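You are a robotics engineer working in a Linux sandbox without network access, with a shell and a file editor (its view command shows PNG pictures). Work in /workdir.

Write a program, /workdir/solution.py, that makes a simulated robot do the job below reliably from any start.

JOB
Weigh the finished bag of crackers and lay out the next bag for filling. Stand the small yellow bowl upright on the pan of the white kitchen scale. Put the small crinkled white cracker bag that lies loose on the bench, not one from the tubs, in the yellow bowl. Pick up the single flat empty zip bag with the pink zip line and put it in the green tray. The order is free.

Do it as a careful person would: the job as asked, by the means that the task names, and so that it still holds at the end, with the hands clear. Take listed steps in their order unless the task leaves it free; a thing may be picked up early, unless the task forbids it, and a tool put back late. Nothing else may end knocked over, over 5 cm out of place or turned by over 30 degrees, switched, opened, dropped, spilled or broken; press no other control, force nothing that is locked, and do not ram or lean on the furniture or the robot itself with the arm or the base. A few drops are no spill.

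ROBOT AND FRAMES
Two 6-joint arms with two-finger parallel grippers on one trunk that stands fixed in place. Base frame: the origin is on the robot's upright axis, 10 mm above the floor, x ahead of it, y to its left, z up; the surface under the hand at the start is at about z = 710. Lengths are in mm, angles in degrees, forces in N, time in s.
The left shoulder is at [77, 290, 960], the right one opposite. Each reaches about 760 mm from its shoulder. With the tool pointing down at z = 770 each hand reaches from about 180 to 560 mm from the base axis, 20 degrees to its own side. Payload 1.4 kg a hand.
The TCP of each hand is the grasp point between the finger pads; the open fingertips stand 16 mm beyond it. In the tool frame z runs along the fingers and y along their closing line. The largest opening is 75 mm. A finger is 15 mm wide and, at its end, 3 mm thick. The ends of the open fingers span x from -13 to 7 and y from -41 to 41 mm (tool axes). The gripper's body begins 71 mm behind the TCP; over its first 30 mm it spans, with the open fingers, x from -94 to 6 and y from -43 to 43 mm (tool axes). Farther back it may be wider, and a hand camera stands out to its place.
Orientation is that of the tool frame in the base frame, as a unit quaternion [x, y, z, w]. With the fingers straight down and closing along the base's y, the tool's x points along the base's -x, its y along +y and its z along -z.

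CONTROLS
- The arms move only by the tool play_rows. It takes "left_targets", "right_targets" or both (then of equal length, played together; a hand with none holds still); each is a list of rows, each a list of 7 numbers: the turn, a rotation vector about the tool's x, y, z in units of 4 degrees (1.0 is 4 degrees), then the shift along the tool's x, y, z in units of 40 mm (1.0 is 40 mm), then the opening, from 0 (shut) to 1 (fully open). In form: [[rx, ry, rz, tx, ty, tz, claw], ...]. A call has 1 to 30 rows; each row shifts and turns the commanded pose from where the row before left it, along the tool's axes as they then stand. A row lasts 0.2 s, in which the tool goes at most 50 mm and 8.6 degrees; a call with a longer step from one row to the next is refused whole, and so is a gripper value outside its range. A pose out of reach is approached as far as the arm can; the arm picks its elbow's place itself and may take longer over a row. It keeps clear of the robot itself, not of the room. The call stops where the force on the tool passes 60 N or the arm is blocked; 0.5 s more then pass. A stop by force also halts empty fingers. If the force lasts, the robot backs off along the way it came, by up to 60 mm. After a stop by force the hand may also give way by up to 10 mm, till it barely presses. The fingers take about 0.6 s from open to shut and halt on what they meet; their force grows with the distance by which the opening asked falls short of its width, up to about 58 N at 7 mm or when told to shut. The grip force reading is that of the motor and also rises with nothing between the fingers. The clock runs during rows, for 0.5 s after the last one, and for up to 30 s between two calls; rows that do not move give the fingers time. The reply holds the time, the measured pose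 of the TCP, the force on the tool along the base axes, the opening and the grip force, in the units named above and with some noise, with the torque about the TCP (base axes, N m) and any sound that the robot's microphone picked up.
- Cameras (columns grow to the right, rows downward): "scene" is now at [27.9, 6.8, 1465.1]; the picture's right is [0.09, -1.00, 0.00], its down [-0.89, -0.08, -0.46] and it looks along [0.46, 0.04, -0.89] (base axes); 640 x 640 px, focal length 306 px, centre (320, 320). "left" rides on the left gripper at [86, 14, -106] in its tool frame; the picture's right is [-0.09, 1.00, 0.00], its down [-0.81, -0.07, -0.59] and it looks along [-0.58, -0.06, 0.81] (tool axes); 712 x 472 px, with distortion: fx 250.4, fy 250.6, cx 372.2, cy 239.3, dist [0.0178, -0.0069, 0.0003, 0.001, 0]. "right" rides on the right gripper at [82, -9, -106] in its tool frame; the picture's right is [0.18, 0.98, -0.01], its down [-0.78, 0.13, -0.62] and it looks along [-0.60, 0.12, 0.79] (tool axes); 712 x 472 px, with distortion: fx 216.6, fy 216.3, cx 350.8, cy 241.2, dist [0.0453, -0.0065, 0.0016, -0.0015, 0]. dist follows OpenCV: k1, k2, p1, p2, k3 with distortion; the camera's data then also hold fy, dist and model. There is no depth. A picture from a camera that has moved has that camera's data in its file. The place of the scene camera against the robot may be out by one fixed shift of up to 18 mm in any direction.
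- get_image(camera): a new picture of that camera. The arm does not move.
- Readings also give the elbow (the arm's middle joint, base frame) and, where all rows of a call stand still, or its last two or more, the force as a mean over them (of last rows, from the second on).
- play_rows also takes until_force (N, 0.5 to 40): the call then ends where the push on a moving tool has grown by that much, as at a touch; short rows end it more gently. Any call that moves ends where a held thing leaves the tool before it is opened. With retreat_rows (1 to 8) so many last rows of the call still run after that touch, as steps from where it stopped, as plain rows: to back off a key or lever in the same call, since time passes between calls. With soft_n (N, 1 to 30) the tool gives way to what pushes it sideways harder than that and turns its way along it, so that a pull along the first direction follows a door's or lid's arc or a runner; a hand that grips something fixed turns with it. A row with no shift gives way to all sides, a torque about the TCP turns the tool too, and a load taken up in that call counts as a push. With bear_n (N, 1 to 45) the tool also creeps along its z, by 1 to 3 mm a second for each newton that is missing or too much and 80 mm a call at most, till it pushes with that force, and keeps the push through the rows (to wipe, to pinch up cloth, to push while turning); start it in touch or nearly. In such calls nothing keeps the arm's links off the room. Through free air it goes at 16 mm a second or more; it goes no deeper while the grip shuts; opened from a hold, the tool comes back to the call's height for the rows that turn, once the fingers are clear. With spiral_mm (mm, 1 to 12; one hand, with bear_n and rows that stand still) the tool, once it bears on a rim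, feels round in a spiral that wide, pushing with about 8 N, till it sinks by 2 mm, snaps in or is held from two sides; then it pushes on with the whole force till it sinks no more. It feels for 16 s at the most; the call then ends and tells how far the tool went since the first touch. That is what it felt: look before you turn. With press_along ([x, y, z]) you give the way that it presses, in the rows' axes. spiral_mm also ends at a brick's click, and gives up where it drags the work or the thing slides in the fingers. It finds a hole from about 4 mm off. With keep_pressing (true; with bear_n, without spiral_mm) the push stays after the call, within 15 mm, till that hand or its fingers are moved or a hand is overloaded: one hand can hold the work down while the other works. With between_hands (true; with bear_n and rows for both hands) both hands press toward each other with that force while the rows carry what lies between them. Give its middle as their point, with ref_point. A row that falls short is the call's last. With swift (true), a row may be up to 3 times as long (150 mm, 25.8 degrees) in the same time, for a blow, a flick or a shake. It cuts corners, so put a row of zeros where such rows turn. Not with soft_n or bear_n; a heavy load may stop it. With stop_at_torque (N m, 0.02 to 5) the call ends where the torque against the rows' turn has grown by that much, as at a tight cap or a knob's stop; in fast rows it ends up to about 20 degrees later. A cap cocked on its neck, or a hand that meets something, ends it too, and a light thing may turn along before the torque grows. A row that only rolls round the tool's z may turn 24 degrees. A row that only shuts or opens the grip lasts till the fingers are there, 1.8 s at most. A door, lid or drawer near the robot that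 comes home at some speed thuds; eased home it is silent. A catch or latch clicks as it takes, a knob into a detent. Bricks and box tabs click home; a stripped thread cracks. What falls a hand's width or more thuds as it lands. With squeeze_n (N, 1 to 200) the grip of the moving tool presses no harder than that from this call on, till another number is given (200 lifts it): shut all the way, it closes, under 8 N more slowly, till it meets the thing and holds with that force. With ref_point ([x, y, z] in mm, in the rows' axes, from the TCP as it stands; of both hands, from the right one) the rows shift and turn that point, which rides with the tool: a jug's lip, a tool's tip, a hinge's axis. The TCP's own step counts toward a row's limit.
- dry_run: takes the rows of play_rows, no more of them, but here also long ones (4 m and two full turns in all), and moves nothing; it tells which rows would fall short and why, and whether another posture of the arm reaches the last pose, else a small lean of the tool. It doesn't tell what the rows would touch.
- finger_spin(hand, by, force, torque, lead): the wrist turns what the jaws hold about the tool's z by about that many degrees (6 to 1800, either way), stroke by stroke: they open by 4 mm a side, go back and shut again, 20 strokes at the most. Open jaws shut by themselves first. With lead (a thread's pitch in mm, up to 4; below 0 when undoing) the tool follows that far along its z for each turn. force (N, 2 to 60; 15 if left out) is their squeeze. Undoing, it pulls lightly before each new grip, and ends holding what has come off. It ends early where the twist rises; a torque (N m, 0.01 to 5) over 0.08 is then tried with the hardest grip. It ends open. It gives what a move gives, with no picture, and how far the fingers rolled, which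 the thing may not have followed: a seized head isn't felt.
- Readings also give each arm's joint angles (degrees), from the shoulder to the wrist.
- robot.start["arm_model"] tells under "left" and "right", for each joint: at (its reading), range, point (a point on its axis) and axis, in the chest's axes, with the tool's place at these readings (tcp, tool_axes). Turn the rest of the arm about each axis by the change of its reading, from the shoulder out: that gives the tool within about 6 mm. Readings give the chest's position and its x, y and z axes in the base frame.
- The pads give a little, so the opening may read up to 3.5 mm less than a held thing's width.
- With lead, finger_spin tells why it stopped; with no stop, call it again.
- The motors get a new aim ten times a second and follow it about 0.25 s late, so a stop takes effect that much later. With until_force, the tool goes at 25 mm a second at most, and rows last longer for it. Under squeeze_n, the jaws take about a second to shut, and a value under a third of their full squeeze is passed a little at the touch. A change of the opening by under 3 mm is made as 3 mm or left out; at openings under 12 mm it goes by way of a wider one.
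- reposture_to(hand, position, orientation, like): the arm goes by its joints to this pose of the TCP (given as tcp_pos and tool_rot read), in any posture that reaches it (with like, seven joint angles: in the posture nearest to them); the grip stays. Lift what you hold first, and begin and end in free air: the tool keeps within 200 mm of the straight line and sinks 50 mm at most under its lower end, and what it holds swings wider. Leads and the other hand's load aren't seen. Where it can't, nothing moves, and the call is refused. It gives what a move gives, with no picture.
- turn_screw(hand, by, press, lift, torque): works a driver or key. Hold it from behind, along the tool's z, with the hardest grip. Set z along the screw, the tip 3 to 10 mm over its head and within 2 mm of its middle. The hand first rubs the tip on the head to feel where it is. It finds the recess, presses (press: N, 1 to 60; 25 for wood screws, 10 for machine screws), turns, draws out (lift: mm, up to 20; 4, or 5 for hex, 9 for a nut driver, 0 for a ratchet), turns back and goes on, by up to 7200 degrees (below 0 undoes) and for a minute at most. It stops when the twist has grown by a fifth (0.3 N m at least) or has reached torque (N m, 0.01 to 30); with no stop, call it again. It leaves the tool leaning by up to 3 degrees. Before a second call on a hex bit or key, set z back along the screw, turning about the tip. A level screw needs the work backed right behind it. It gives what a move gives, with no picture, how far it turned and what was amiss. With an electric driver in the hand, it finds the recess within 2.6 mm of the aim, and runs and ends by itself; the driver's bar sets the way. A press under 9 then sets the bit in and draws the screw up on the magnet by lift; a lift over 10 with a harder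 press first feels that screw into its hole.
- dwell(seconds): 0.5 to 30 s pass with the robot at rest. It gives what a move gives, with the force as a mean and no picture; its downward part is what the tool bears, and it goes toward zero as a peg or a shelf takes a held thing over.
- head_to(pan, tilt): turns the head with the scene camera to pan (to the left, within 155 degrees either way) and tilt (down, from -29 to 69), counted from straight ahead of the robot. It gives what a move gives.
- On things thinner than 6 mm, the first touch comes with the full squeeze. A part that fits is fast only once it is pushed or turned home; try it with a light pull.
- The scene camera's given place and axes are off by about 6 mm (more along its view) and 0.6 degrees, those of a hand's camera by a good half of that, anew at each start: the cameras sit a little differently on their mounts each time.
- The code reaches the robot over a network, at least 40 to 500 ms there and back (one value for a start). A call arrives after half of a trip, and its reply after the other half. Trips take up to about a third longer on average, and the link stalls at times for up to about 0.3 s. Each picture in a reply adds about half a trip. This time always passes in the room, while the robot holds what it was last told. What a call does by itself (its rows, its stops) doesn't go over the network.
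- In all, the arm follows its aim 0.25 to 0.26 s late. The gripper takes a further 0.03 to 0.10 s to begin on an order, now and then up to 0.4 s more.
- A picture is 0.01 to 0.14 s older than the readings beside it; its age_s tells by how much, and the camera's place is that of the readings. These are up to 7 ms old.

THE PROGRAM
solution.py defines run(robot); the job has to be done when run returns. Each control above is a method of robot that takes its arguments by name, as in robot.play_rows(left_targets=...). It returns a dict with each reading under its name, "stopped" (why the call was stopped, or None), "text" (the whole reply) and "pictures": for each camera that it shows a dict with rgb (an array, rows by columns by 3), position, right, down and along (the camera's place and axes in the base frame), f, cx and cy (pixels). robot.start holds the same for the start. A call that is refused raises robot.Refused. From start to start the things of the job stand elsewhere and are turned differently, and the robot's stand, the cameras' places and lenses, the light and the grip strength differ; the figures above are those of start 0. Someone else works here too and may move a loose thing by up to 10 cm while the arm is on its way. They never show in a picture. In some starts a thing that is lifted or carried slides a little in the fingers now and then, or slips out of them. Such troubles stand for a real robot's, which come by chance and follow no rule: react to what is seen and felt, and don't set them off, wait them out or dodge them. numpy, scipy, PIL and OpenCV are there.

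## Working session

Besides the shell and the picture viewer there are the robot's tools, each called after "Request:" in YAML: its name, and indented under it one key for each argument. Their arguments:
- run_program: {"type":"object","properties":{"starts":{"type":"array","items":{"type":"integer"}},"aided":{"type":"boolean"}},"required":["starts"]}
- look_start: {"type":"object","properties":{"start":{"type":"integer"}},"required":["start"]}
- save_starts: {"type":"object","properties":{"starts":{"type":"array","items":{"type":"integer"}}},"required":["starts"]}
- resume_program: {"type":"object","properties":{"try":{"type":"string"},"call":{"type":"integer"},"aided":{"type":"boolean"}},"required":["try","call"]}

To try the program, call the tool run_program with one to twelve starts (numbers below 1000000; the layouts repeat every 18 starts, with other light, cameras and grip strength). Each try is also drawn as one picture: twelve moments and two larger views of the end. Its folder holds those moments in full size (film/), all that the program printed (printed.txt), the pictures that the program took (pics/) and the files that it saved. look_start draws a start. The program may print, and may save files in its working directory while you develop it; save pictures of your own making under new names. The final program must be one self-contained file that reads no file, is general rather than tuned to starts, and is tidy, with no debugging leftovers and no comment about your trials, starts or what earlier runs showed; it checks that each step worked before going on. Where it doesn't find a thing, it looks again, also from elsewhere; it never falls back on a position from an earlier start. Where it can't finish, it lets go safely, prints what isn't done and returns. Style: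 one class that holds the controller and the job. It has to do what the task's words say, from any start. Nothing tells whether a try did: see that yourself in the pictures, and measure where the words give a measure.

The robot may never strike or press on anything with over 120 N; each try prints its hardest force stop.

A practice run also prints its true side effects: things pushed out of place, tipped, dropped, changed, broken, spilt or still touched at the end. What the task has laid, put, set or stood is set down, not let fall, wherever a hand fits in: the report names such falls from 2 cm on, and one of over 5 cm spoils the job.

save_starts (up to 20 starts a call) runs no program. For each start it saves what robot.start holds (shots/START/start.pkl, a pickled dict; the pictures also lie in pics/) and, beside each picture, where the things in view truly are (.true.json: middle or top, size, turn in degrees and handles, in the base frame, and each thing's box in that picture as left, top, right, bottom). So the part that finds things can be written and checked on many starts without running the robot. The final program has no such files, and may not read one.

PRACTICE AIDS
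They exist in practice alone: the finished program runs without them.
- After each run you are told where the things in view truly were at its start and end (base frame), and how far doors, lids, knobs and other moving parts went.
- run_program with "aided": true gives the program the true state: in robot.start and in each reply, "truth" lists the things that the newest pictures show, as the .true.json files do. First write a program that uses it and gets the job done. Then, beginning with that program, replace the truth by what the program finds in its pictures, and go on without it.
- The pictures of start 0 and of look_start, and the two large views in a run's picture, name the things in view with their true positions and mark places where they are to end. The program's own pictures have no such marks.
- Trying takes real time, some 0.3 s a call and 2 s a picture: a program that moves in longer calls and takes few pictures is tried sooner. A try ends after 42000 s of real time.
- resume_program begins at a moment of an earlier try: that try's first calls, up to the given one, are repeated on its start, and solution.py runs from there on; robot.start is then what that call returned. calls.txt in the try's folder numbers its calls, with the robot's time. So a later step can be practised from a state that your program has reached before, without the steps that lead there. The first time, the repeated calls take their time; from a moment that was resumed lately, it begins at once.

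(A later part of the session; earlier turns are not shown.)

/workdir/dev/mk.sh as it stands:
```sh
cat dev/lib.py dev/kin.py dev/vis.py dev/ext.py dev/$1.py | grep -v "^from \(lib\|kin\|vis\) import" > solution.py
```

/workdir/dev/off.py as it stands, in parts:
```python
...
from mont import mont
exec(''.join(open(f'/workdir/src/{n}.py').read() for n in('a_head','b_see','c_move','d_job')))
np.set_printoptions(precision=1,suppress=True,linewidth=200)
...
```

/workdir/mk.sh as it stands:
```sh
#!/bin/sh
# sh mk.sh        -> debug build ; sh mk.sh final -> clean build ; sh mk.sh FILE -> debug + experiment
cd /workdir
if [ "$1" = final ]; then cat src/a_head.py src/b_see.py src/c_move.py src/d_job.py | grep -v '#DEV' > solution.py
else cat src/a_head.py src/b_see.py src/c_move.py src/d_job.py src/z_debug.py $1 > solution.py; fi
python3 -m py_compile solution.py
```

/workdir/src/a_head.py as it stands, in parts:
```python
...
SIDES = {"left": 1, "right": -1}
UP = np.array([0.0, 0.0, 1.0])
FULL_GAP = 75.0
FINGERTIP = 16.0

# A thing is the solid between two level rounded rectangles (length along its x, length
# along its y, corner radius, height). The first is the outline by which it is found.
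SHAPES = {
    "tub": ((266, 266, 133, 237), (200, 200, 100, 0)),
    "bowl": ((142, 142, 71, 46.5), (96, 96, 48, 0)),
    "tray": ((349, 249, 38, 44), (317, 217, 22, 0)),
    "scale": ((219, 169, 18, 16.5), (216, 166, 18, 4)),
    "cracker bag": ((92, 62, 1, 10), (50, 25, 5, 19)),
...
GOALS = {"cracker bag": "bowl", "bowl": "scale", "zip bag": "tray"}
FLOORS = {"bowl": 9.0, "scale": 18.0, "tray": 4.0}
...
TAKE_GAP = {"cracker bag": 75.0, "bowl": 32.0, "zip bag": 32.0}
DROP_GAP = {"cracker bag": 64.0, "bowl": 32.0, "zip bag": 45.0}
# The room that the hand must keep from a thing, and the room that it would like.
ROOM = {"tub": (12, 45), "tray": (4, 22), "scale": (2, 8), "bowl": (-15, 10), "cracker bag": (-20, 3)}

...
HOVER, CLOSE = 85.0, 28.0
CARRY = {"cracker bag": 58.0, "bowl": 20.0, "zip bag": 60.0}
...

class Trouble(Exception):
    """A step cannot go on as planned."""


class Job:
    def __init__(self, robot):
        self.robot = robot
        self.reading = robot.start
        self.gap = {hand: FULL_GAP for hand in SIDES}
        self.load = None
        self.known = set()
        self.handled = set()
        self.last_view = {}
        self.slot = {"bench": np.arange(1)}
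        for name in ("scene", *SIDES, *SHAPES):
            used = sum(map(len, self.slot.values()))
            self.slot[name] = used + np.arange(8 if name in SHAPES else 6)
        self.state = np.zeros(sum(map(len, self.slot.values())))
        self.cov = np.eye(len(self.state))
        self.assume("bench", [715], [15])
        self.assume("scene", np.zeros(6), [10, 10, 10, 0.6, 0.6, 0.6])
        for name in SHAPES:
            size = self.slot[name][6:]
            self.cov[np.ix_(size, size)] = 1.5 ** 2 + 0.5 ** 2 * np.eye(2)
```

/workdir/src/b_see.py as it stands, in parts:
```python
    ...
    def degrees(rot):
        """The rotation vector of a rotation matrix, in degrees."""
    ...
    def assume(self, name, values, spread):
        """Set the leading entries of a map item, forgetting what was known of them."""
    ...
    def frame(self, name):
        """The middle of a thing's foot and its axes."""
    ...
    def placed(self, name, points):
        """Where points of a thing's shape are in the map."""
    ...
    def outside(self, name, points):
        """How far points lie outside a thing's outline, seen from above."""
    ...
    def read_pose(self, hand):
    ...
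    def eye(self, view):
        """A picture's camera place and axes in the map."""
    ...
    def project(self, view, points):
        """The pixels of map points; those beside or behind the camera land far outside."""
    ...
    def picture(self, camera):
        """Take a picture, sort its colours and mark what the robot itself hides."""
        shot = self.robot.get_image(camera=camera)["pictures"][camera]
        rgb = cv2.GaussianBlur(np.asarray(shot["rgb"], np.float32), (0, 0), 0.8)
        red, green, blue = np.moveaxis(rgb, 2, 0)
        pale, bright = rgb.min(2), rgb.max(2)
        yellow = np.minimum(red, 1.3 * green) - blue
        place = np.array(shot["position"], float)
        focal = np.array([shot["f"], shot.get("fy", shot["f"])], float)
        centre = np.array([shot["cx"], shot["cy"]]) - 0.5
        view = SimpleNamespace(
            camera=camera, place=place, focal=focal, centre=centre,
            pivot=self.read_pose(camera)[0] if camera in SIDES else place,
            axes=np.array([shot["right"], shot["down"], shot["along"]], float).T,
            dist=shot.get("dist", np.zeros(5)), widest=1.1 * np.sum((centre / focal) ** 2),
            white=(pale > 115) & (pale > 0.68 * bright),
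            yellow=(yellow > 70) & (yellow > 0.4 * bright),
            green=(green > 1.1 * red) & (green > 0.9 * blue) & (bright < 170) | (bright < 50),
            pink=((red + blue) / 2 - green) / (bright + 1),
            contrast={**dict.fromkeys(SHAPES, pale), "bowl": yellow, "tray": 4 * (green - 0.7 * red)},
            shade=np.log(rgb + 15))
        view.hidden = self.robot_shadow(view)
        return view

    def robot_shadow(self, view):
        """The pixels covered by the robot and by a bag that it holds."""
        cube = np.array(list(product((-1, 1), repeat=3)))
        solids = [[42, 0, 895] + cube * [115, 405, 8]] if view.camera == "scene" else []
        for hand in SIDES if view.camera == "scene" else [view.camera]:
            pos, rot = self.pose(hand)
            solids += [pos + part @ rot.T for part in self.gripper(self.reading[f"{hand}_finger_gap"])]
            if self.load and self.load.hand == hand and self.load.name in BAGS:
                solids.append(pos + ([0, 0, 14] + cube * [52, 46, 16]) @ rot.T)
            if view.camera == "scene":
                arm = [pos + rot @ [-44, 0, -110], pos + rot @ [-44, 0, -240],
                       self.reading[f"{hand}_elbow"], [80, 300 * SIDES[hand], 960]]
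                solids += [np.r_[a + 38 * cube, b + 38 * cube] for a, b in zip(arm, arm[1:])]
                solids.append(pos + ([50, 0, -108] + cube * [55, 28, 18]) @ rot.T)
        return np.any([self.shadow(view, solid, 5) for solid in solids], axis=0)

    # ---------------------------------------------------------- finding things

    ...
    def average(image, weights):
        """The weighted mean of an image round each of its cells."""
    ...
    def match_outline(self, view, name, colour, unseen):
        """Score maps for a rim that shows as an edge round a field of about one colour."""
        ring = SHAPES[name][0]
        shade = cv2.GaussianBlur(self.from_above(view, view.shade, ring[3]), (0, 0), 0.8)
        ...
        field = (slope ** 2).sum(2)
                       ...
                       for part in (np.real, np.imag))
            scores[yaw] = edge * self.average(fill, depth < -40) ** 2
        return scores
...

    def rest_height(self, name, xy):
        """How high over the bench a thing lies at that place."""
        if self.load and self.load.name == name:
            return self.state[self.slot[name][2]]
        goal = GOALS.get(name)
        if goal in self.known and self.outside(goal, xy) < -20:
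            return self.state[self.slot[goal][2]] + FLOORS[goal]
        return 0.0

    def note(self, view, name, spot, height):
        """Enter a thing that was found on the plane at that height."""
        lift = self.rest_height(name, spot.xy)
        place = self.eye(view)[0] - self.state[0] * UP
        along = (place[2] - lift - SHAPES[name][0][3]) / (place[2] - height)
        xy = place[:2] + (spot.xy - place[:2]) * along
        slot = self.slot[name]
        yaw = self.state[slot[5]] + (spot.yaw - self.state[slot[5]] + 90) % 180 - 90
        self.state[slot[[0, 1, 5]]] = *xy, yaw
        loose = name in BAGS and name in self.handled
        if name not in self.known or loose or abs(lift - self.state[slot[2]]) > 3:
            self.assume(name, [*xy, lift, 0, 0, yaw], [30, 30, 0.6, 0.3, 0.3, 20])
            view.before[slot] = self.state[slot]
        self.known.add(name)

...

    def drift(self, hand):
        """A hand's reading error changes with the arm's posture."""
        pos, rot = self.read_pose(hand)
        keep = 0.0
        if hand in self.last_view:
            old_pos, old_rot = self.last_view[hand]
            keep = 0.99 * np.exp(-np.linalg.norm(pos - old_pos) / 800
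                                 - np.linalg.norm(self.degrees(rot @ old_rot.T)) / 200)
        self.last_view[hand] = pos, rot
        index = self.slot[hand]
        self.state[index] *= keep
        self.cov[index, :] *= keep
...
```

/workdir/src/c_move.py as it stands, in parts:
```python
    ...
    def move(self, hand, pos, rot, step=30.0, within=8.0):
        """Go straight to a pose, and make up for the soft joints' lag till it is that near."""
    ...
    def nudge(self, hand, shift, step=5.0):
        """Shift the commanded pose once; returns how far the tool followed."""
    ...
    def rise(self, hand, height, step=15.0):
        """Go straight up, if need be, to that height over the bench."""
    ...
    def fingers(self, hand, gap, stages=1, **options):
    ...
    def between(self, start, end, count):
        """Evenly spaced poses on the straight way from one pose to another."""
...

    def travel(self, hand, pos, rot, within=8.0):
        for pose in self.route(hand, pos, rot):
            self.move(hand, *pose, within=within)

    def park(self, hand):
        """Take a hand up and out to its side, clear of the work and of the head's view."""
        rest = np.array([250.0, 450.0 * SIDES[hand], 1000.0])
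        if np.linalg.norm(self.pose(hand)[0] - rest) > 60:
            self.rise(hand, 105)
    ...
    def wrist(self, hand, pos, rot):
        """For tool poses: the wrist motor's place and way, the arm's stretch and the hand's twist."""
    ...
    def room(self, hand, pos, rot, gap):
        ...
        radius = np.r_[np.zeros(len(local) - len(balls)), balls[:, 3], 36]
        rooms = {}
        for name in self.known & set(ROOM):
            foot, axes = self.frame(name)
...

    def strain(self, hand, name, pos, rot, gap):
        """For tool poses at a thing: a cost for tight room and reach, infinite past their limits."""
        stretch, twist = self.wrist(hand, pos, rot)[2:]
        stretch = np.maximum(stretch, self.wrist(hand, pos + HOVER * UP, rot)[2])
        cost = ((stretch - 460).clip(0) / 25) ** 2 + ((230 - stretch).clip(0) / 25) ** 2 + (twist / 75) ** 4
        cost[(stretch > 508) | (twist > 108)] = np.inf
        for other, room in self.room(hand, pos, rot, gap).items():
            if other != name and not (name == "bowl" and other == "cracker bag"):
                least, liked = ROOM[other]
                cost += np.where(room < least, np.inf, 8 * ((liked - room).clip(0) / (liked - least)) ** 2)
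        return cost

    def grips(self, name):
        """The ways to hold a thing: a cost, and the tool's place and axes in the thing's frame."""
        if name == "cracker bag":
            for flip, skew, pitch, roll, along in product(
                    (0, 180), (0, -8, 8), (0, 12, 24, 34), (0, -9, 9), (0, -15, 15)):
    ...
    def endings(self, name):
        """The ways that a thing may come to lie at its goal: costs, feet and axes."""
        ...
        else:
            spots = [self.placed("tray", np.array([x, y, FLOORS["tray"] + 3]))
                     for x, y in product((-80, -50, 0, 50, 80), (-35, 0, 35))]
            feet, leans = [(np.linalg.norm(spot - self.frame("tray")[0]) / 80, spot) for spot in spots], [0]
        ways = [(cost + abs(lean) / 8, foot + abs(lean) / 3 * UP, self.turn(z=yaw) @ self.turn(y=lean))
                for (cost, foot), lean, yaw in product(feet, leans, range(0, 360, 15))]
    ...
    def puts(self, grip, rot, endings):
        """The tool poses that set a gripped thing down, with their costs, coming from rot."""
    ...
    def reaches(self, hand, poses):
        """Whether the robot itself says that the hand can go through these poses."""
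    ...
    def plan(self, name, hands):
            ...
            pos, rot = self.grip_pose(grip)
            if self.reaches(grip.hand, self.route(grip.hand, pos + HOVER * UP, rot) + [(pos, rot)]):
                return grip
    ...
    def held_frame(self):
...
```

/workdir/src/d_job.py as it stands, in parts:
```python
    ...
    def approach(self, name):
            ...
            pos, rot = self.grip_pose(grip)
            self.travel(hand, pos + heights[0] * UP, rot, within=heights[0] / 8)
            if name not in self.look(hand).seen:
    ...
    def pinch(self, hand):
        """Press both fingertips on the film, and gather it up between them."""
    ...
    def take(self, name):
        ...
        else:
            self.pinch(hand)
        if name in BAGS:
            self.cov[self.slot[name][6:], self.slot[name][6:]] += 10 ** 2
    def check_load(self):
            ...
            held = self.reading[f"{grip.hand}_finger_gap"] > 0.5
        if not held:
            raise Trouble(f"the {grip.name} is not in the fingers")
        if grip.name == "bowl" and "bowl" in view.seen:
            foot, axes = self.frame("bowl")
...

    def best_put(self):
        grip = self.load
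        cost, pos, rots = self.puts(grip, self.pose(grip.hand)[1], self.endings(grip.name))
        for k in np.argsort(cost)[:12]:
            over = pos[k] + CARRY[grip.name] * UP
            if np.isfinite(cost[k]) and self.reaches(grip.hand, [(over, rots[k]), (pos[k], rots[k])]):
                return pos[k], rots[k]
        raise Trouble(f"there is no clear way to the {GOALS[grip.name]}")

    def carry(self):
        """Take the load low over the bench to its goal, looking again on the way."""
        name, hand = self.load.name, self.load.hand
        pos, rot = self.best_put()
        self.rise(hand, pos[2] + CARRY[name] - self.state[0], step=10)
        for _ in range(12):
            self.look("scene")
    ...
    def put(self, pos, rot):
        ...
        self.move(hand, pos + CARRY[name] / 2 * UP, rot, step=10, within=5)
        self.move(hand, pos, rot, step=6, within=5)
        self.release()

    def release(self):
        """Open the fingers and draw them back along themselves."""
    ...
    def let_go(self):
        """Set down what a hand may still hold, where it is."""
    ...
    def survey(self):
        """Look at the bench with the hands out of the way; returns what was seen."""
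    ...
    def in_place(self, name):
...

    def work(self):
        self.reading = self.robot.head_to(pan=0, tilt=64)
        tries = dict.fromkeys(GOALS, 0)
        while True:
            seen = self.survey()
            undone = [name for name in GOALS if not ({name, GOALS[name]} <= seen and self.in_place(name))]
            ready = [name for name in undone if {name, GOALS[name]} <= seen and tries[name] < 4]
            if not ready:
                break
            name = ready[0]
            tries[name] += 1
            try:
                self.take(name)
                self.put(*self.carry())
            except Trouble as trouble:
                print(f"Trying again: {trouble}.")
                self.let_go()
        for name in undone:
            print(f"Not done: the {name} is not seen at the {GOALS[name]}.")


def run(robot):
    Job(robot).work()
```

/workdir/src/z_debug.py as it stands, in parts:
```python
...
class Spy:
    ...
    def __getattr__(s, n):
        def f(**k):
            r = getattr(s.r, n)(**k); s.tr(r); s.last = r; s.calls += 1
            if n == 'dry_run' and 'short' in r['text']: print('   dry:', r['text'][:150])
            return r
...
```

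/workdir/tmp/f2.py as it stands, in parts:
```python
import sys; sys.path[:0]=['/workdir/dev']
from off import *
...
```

```bash
cd /workdir && cat > dev/ed.py <<'E'
class F:
    def __init__(s,n): s.p=f'/workdir/src/{n}.py'; s.t=open(s.p).read()
    def __enter__(s): return s
    def __exit__(s,e,*a):
        if e is None: open(s.p,'w').write(s.t)
    def rep(s,a,b):
        assert a in s.t,a; s.t=s.t.replace(a,b)
    def fn(s,name,new):
        import re
        i=s.t.index(f'    def {name}('); m=re.search(r'\n(    def |    @|    # ---|\ndef )',s.t[i:]); k=i+m.start()+1 if m else len(s.t)
        s.t=s.t[:i]+(new.strip('\n')+'\n\n' if new else '')+s.t[k:]
E
python3 - <<'E'
import sys; sys.path[:0]=['/workdir/dev']
from ed import F
with F('a_head') as f:
    f.rep('''class Trouble(Exception):
    """A step cannot go on as planned."""


''','')
    f.rep("FINGERTIP = 16.0\n","""FINGERTIP = 16.0
# A finger's outline as its camera sees it: tool z, the x of its back, its thickness.
FINGER = np.array([(-50, -50, 20.3), (-36, -41, 14.6), (-18, -29.5, 6.5), (2, -16, 2.6), (12, -9, 0.7)])
""")
    f.rep("        self.load = None\n","        self.mount = {hand: np.zeros(3) for hand in SIDES}\n        self.load = None\n")
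    f.rep('ROOM = {"tub": (12, 45), "tray": (4, 22), "scale": (2, 8), "bowl": (-15, 10), "cracker bag": (-20, 3)}',
          'ROOM = {"trunk": (3, 25), "tub": (12, 45), "tray": (4, 22), "scale": (2, 8),\n        "bowl": (-15, 10), "cracker bag": (-20, 3)}')
    f.rep('"zip bag": 45.0}','"zip bag": 62.0}')
with F('b_see') as f:
    f.rep('''        place = np.array(shot["position"], float)
''','''        place = pivot = np.array(shot["position"], float)
        tool = None
        if camera in SIDES:
            pivot, tool = self.read_pose(camera)
            place = place - tool @ self.mount[camera]
''')
    f.rep('''place=place, focal=focal, centre=centre,
            pivot=self.read_pose(camera)[0] if camera in SIDES else place,
''','''place=place, pivot=pivot, tool=tool, focal=focal, centre=centre,
''')
    f.rep('''    # ---------------------------------------------------------- finding''','''    def calibrate(self, hand, views):
        """Find how a hand's camera truly sits, from the outline of the open fingers."""
        z = np.arange(-45.0, 11, 4)[:, None] + [0, 0.5]
        back, thick = (np.interp(z, FINGER[:, 0], FINGER[:, k]) for k in (1, 2))
        half = self.reading[f"{hand}_finger_gap"] / 2
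        lines = np.concatenate([np.stack(np.broadcast_arrays(x, side * y, z), axis=-1)
                                for side in (1, -1) for x, y in ((7.7, half + thick), (back, half))])
        offsets = np.mgrid[-11:12, -8:8.1:0.8, -12:13].reshape(3, -1).T
        score = np.zeros(len(offsets))
        for view in views:
            tangent = np.diff(self.project(view, view.pivot + lines @ view.tool.T), axis=1)[:, 0]
            normal = tangent[:, ::-1] * [-1, 1] / np.linalg.norm(tangent, axis=1)[:, None]
            pixels = self.project(view, view.pivot + (lines[:, 0] + offsets[:, None]) @ view.tool.T)
            one, other = (cv2.remap(view.shade, np.float32(pixels + side * normal), None, cv2.INTER_LINEAR)
                          for side in (-1.2, 1.2))
            score += np.sqrt(np.linalg.norm(one - other, axis=2)).mean(1)
        self.mount[hand] += offsets[score.argmax()]

    # ---------------------------------------------------------- finding''')
    f.rep('''            scores[yaw] = edge * self''','''            scores[yaw] = edge / self.average(seen, np.abs(rim)).clip(0.5) * self''')
    f.fn('rest_height','''
    def rest_height(self, name, xy):
        """How high over the bench a thing would lie at that place."""
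        goal = GOALS.get(name)
        if goal in self.known and self.outside(goal, xy) < -20:
            return self.state[self.slot[goal][2]] + FLOORS[goal]
        return 0.0

    def settle(self, view, name, spot, height):
        """The place and lift of a thing that was found on the plane at that height."""
        place = self.eye(view)[0] - self.state[0] * UP

        def sighted(lift):
            along = (place[2] - lift - SHAPES[name][0][3]) / (place[2] - height)
            return place[:2] + (spot.xy - place[:2]) * along

        lift, goal = 0.0, GOALS.get(name)
        if self.load and self.load.name == name:
            lift = self.state[self.slot[name][2]]
        elif goal:
            lift = self.rest_height(name, sighted(self.state[self.slot[goal][2]] + FLOORS[goal]))
        return sighted(lift), lift
''')
    f.rep('''        lift = self.rest_height(name, spot.xy)
        place = self.eye(view)[0] - self.state[0] * UP
        along = (place[2] - lift - SHAPES[name][0][3]) / (place[2] - height)
        xy = place[:2] + (spot.xy - place[:2]) * along
''','''        xy, lift = self.settle(view, name, spot, height)
''')
    f.fn('drift','''
    def drift(self, hand):
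        """A hand's reading error changes with the arm's posture."""
        pos, rot = self.read_pose(hand)
        change = 1.0
        if hand in self.last_view:
            old_pos, old_rot = self.last_view[hand]
            change = np.linalg.norm(pos - old_pos) / 400 + np.linalg.norm(self.degrees(rot @ old_rot.T)) / 100
        self.last_view[hand] = pos, rot
        self.cov[self.slot[hand], self.slot[hand]] += np.clip(change, 0.02, 1) * np.repeat([6.0, 2.5], 3) ** 2
''')
with F('c_move') as f:
    f.t=f.t.replace('Trouble(','RuntimeError(')
    f.fn('route','''
    def route(self, hand, pos, rot, then=()):
        """The poses by which a hand gets to a pose, round the tub and the trunk, or None."""
        start, end = self.pose(hand), (pos, rot)
        middle, half = self.between(start, end, 2)[0]
        for ahead, higher in ((0, 0), (-40, 0), (50, 0), (-80, 0), (100, 20), (-120, 20), (0, 70)):
            via = (middle + [ahead, 0, higher], half)
            way = [start] + self.between(start, via, 8) + self.between(via, end, 8)
            rooms = self.room(hand, *map(np.array, zip(*way)), self.gap[hand])
            poses = [via, end] if ahead or higher else [end]
            if all(rooms[name].min() >= min(ROOM[name][0] + 15, rooms[name][0] - 3, rooms[name][-1] - 3)
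                   for name in {"tub", "trunk"} & set(rooms)) and self.reaches(hand, [*poses, *then]):
                return poses
        return None
''')
    f.fn('travel','''
    def travel(self, hand, pos, rot, within=8.0):
        poses = self.route(hand, pos, rot)
        if not poses:
            raise RuntimeError(f"the {hand} hand has no clear way")
        for pose in poses:
            self.move(hand, *pose, within=within)
''')
    f.rep("np.array([250.0, 450.0","np.array([270.0, 460.0")
    f.rep('''        rooms = {}
''','''        plate = (np.abs(world - PLATE[0]) - PLATE[1]).clip(0)
        rooms = {"trunk": (np.linalg.norm(plate, axis=2) - radius).min(1)}
''')
    f.fn('strain','''
    def strain(self, hand, name, pos, rot, gap):
        """For tool poses at a thing: a cost for tight room and reach, infinite past their limits."""
        worst = np.zeros(len(pos))
        for shift in (0, -HOVER * rot[:, :, 2], 75 * UP):
            stretch, twist = self.wrist(hand, pos + shift, rot)[2:]
            cost = (np.maximum(stretch - 465, 230 - stretch).clip(0) / 25) ** 2 + (twist / 75) ** 4
            cost[(stretch > 508) | (twist > 108)] = np.inf
            fit = np.isfinite(cost + worst)
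            for other, room in self.room(hand, (pos + shift)[fit], rot[fit], gap).items():
                if other != name and (name, other) != ("bowl", "cracker bag"):
                    least, liked = ROOM[other]
                    cost[fit] += np.where(room < least, np.inf, 8 * ((liked - room).clip(0) / (liked - least)) ** 2)
            worst = np.maximum(worst, cost)
        return worst
''')
    f.rep("if self.reaches(grip.hand, self.route(grip.hand, pos + HOVER * UP, rot) + [(pos, rot)]):","if self.route(grip.hand, pos - HOVER * rot[:, 2], rot, then=[(pos, rot)]):")
    f.rep('''            spots = [self.placed("tray", np.array([x, y, FLOORS["tray"] + 3]))
                     for x, y in product((-80, -50, 0, 50, 80), (-35, 0, 35))]
            feet, leans = [(np.linalg.norm(spot - self.frame("tray")[0]) / 80, spot) for spot in spots], [0]
''','''            # The tray may overhang, but there is bench under the line from its middle to the bag.
            middle = self.placed("tray", (FLOORS["tray"] + 5) * UP)
            toward = (self.frame(name)[0] - middle) * [1, 1, 0]
            feet = [(way / 80, middle + way * toward / np.linalg.norm(toward)) for way in (0, 30, 60, 85)]
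            feet, leans = [(cost, foot) for cost, foot in feet if self.outside("tray", foot) < -80], [0]
''')
with F('b_see') as f: f.rep("[[42, 0, 895] + cube * [115, 405, 8]]","[PLATE[0] + cube * PLATE[1]]")
with F('a_head') as f: f.rep("FULL_GAP = 75.0\n","PLATE = np.array([(42, 0, 895), (113, 405, 8)])  # middle and half size of the trunk's shoulder plate\nFULL_GAP = 75.0\n")
with F('d_job') as f:
    f.t=f.t.replace('Trouble(','RuntimeError(')
    f.rep("pos + heights[0] * UP, rot,","pos - heights[0] * rot[:, 2], rot,")
    f.fn('pinch','''
    def press(self, hand, depth):
        """Go down till the fingertips bear on something, and command that much deeper.

        The soft arm gives way outward as it presses, so the command also draws it in.
        """
        for _ in range(4):
            if self.nudge(hand, -7 * UP)[2] > -4:
                break
        out = (self.pose(hand)[0] - [60, 300 * SIDES[hand], 0]) * [1, 1, 0]
        self.nudge(hand, -depth * (UP + 0.7 * out / np.linalg.norm(out)))
''')
    f.rep("            self.pinch(hand)\n","            self.press(hand, 13)\n            self.fingers(hand, 0, stages=5, squeeze_n=200)\n")
    f.rep('''        if not held:
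''','''        if not held:
            self.unload()
''')
    f.fn('best_put','''
    def best_put(self):
        """The pose that sets the load down, and the first pose on the way there."""
        grip = self.load
        cost, pos, rots = self.puts(grip, self.pose(grip.hand)[1], self.endings(grip.name))
        for k in np.argsort(cost)[:min(12, np.isfinite(cost).sum())]:
            poses = self.route(grip.hand, pos[k] + CARRY[grip.name] * UP, rots[k], then=[(pos[k], rots[k])])
            if poses:
                return pos[k], rots[k], poses[0]
        raise RuntimeError(f"there is no clear way to the {GOALS[grip.name]}")
''')
    f.rep('''        pos, rot = self.best_put()
        self.rise(hand, pos[2] + CARRY[name] - self.state[0], step=10)
''','''        level = self.endings(name)[1][0, 2] - self.state[0]
        self.rise(hand, level + self.load.offset[2] + CARRY[name], step=10)
''')
    f.rep('''            pos, rot = self.best_put()
            here, goal = self.pose(hand), self.route(hand, pos + CARRY[name] * UP, rot)[0]
''','''            pos, rot, goal = self.best_put()
            here = self.pose(hand)
''')
    f.rep('''        self.move(hand, pos, rot, step=6, within=5)
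''','''        self.move(hand, pos, rot, step=6, within=5)
        if name == "zip bag":
            self.press(hand, 6)  # so that the opening fingers smooth the fold out again
''')
    f.fn('release','''
    def unload(self):
        """Enter the load as lying under the hand."""
        name = self.load.name
        foot, axes = self.held_frame()
        yaw = np.degrees(np.arctan2(axes[1, 0], axes[0, 0]))
        self.assume(name, [*foot[:2], self.rest_height(name, foot), 0, 0, yaw], [15, 15, 1, 1, 1, 15])
        self.load = None

    def release(self):
        """Open the fingers and draw them back along themselves."""
        name, hand = self.load.name, self.load.hand
        self.unload()
        self.fingers(hand, DROP_GAP[name], stages=4)
        pos, rot = self.pose(hand)
        self.move(hand, pos - 45 * rot[:, 2], rot, step=8, within=12)
''')
    f.fn('work','''
    def work(self):
        self.reading = self.robot.head_to(pan=0, tilt=64)
        for hand in SIDES:
            first = self.picture(hand)
            self.park(hand)
            self.calibrate(hand, [first, self.picture(hand)])
        tries, undone = dict.fromkeys(GOALS, 0), list(GOALS)
        for _ in range(20):
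            try:
                self.let_go()
                seen = self.survey()
                undone = [name for name in GOALS if not ({name, GOALS[name]} <= seen and self.in_place(name))]
                ready = [name for name in undone if {name, GOALS[name]} <= seen and tries[name] < 6]
                if not ready:
                    break
                name = min(ready, key=lambda other: tries[other] // 3)
                tries[name] += 1
                self.take(name)
                self.put(*self.carry())
            except (RuntimeError, self.robot.Refused) as trouble:
                print(f"Starting over: {trouble}")
        for name in undone:
            print(f"Not done: the {name} is not seen at the {GOALS[name]}.")
''')
with F('z_debug') as f:
    f.rep("def run(robot):","""    def calibrate(s, hand, v):
        super().calibrate(hand, v); print('MOUNT', hand, s.mount[hand])
def run(robot):""")
    f.rep("r['text'][:150]","r['text'][27:110]")
E
sh mk.sh; cat > dev/sm.sh <<'E'
# summary of a batch
for d in /workdir/runs/$1_*; do echo "== $d"; grep -E "^(PLAN|Start|Not|END|Trace|[A-Za-z]*Error)|${2:-XXXX}" $d/printed.txt | cut -c1-${3:-150}; echo "dry fails $(grep -c dry: $d/printed.txt)"; done
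E
```

```text
(no output)
```

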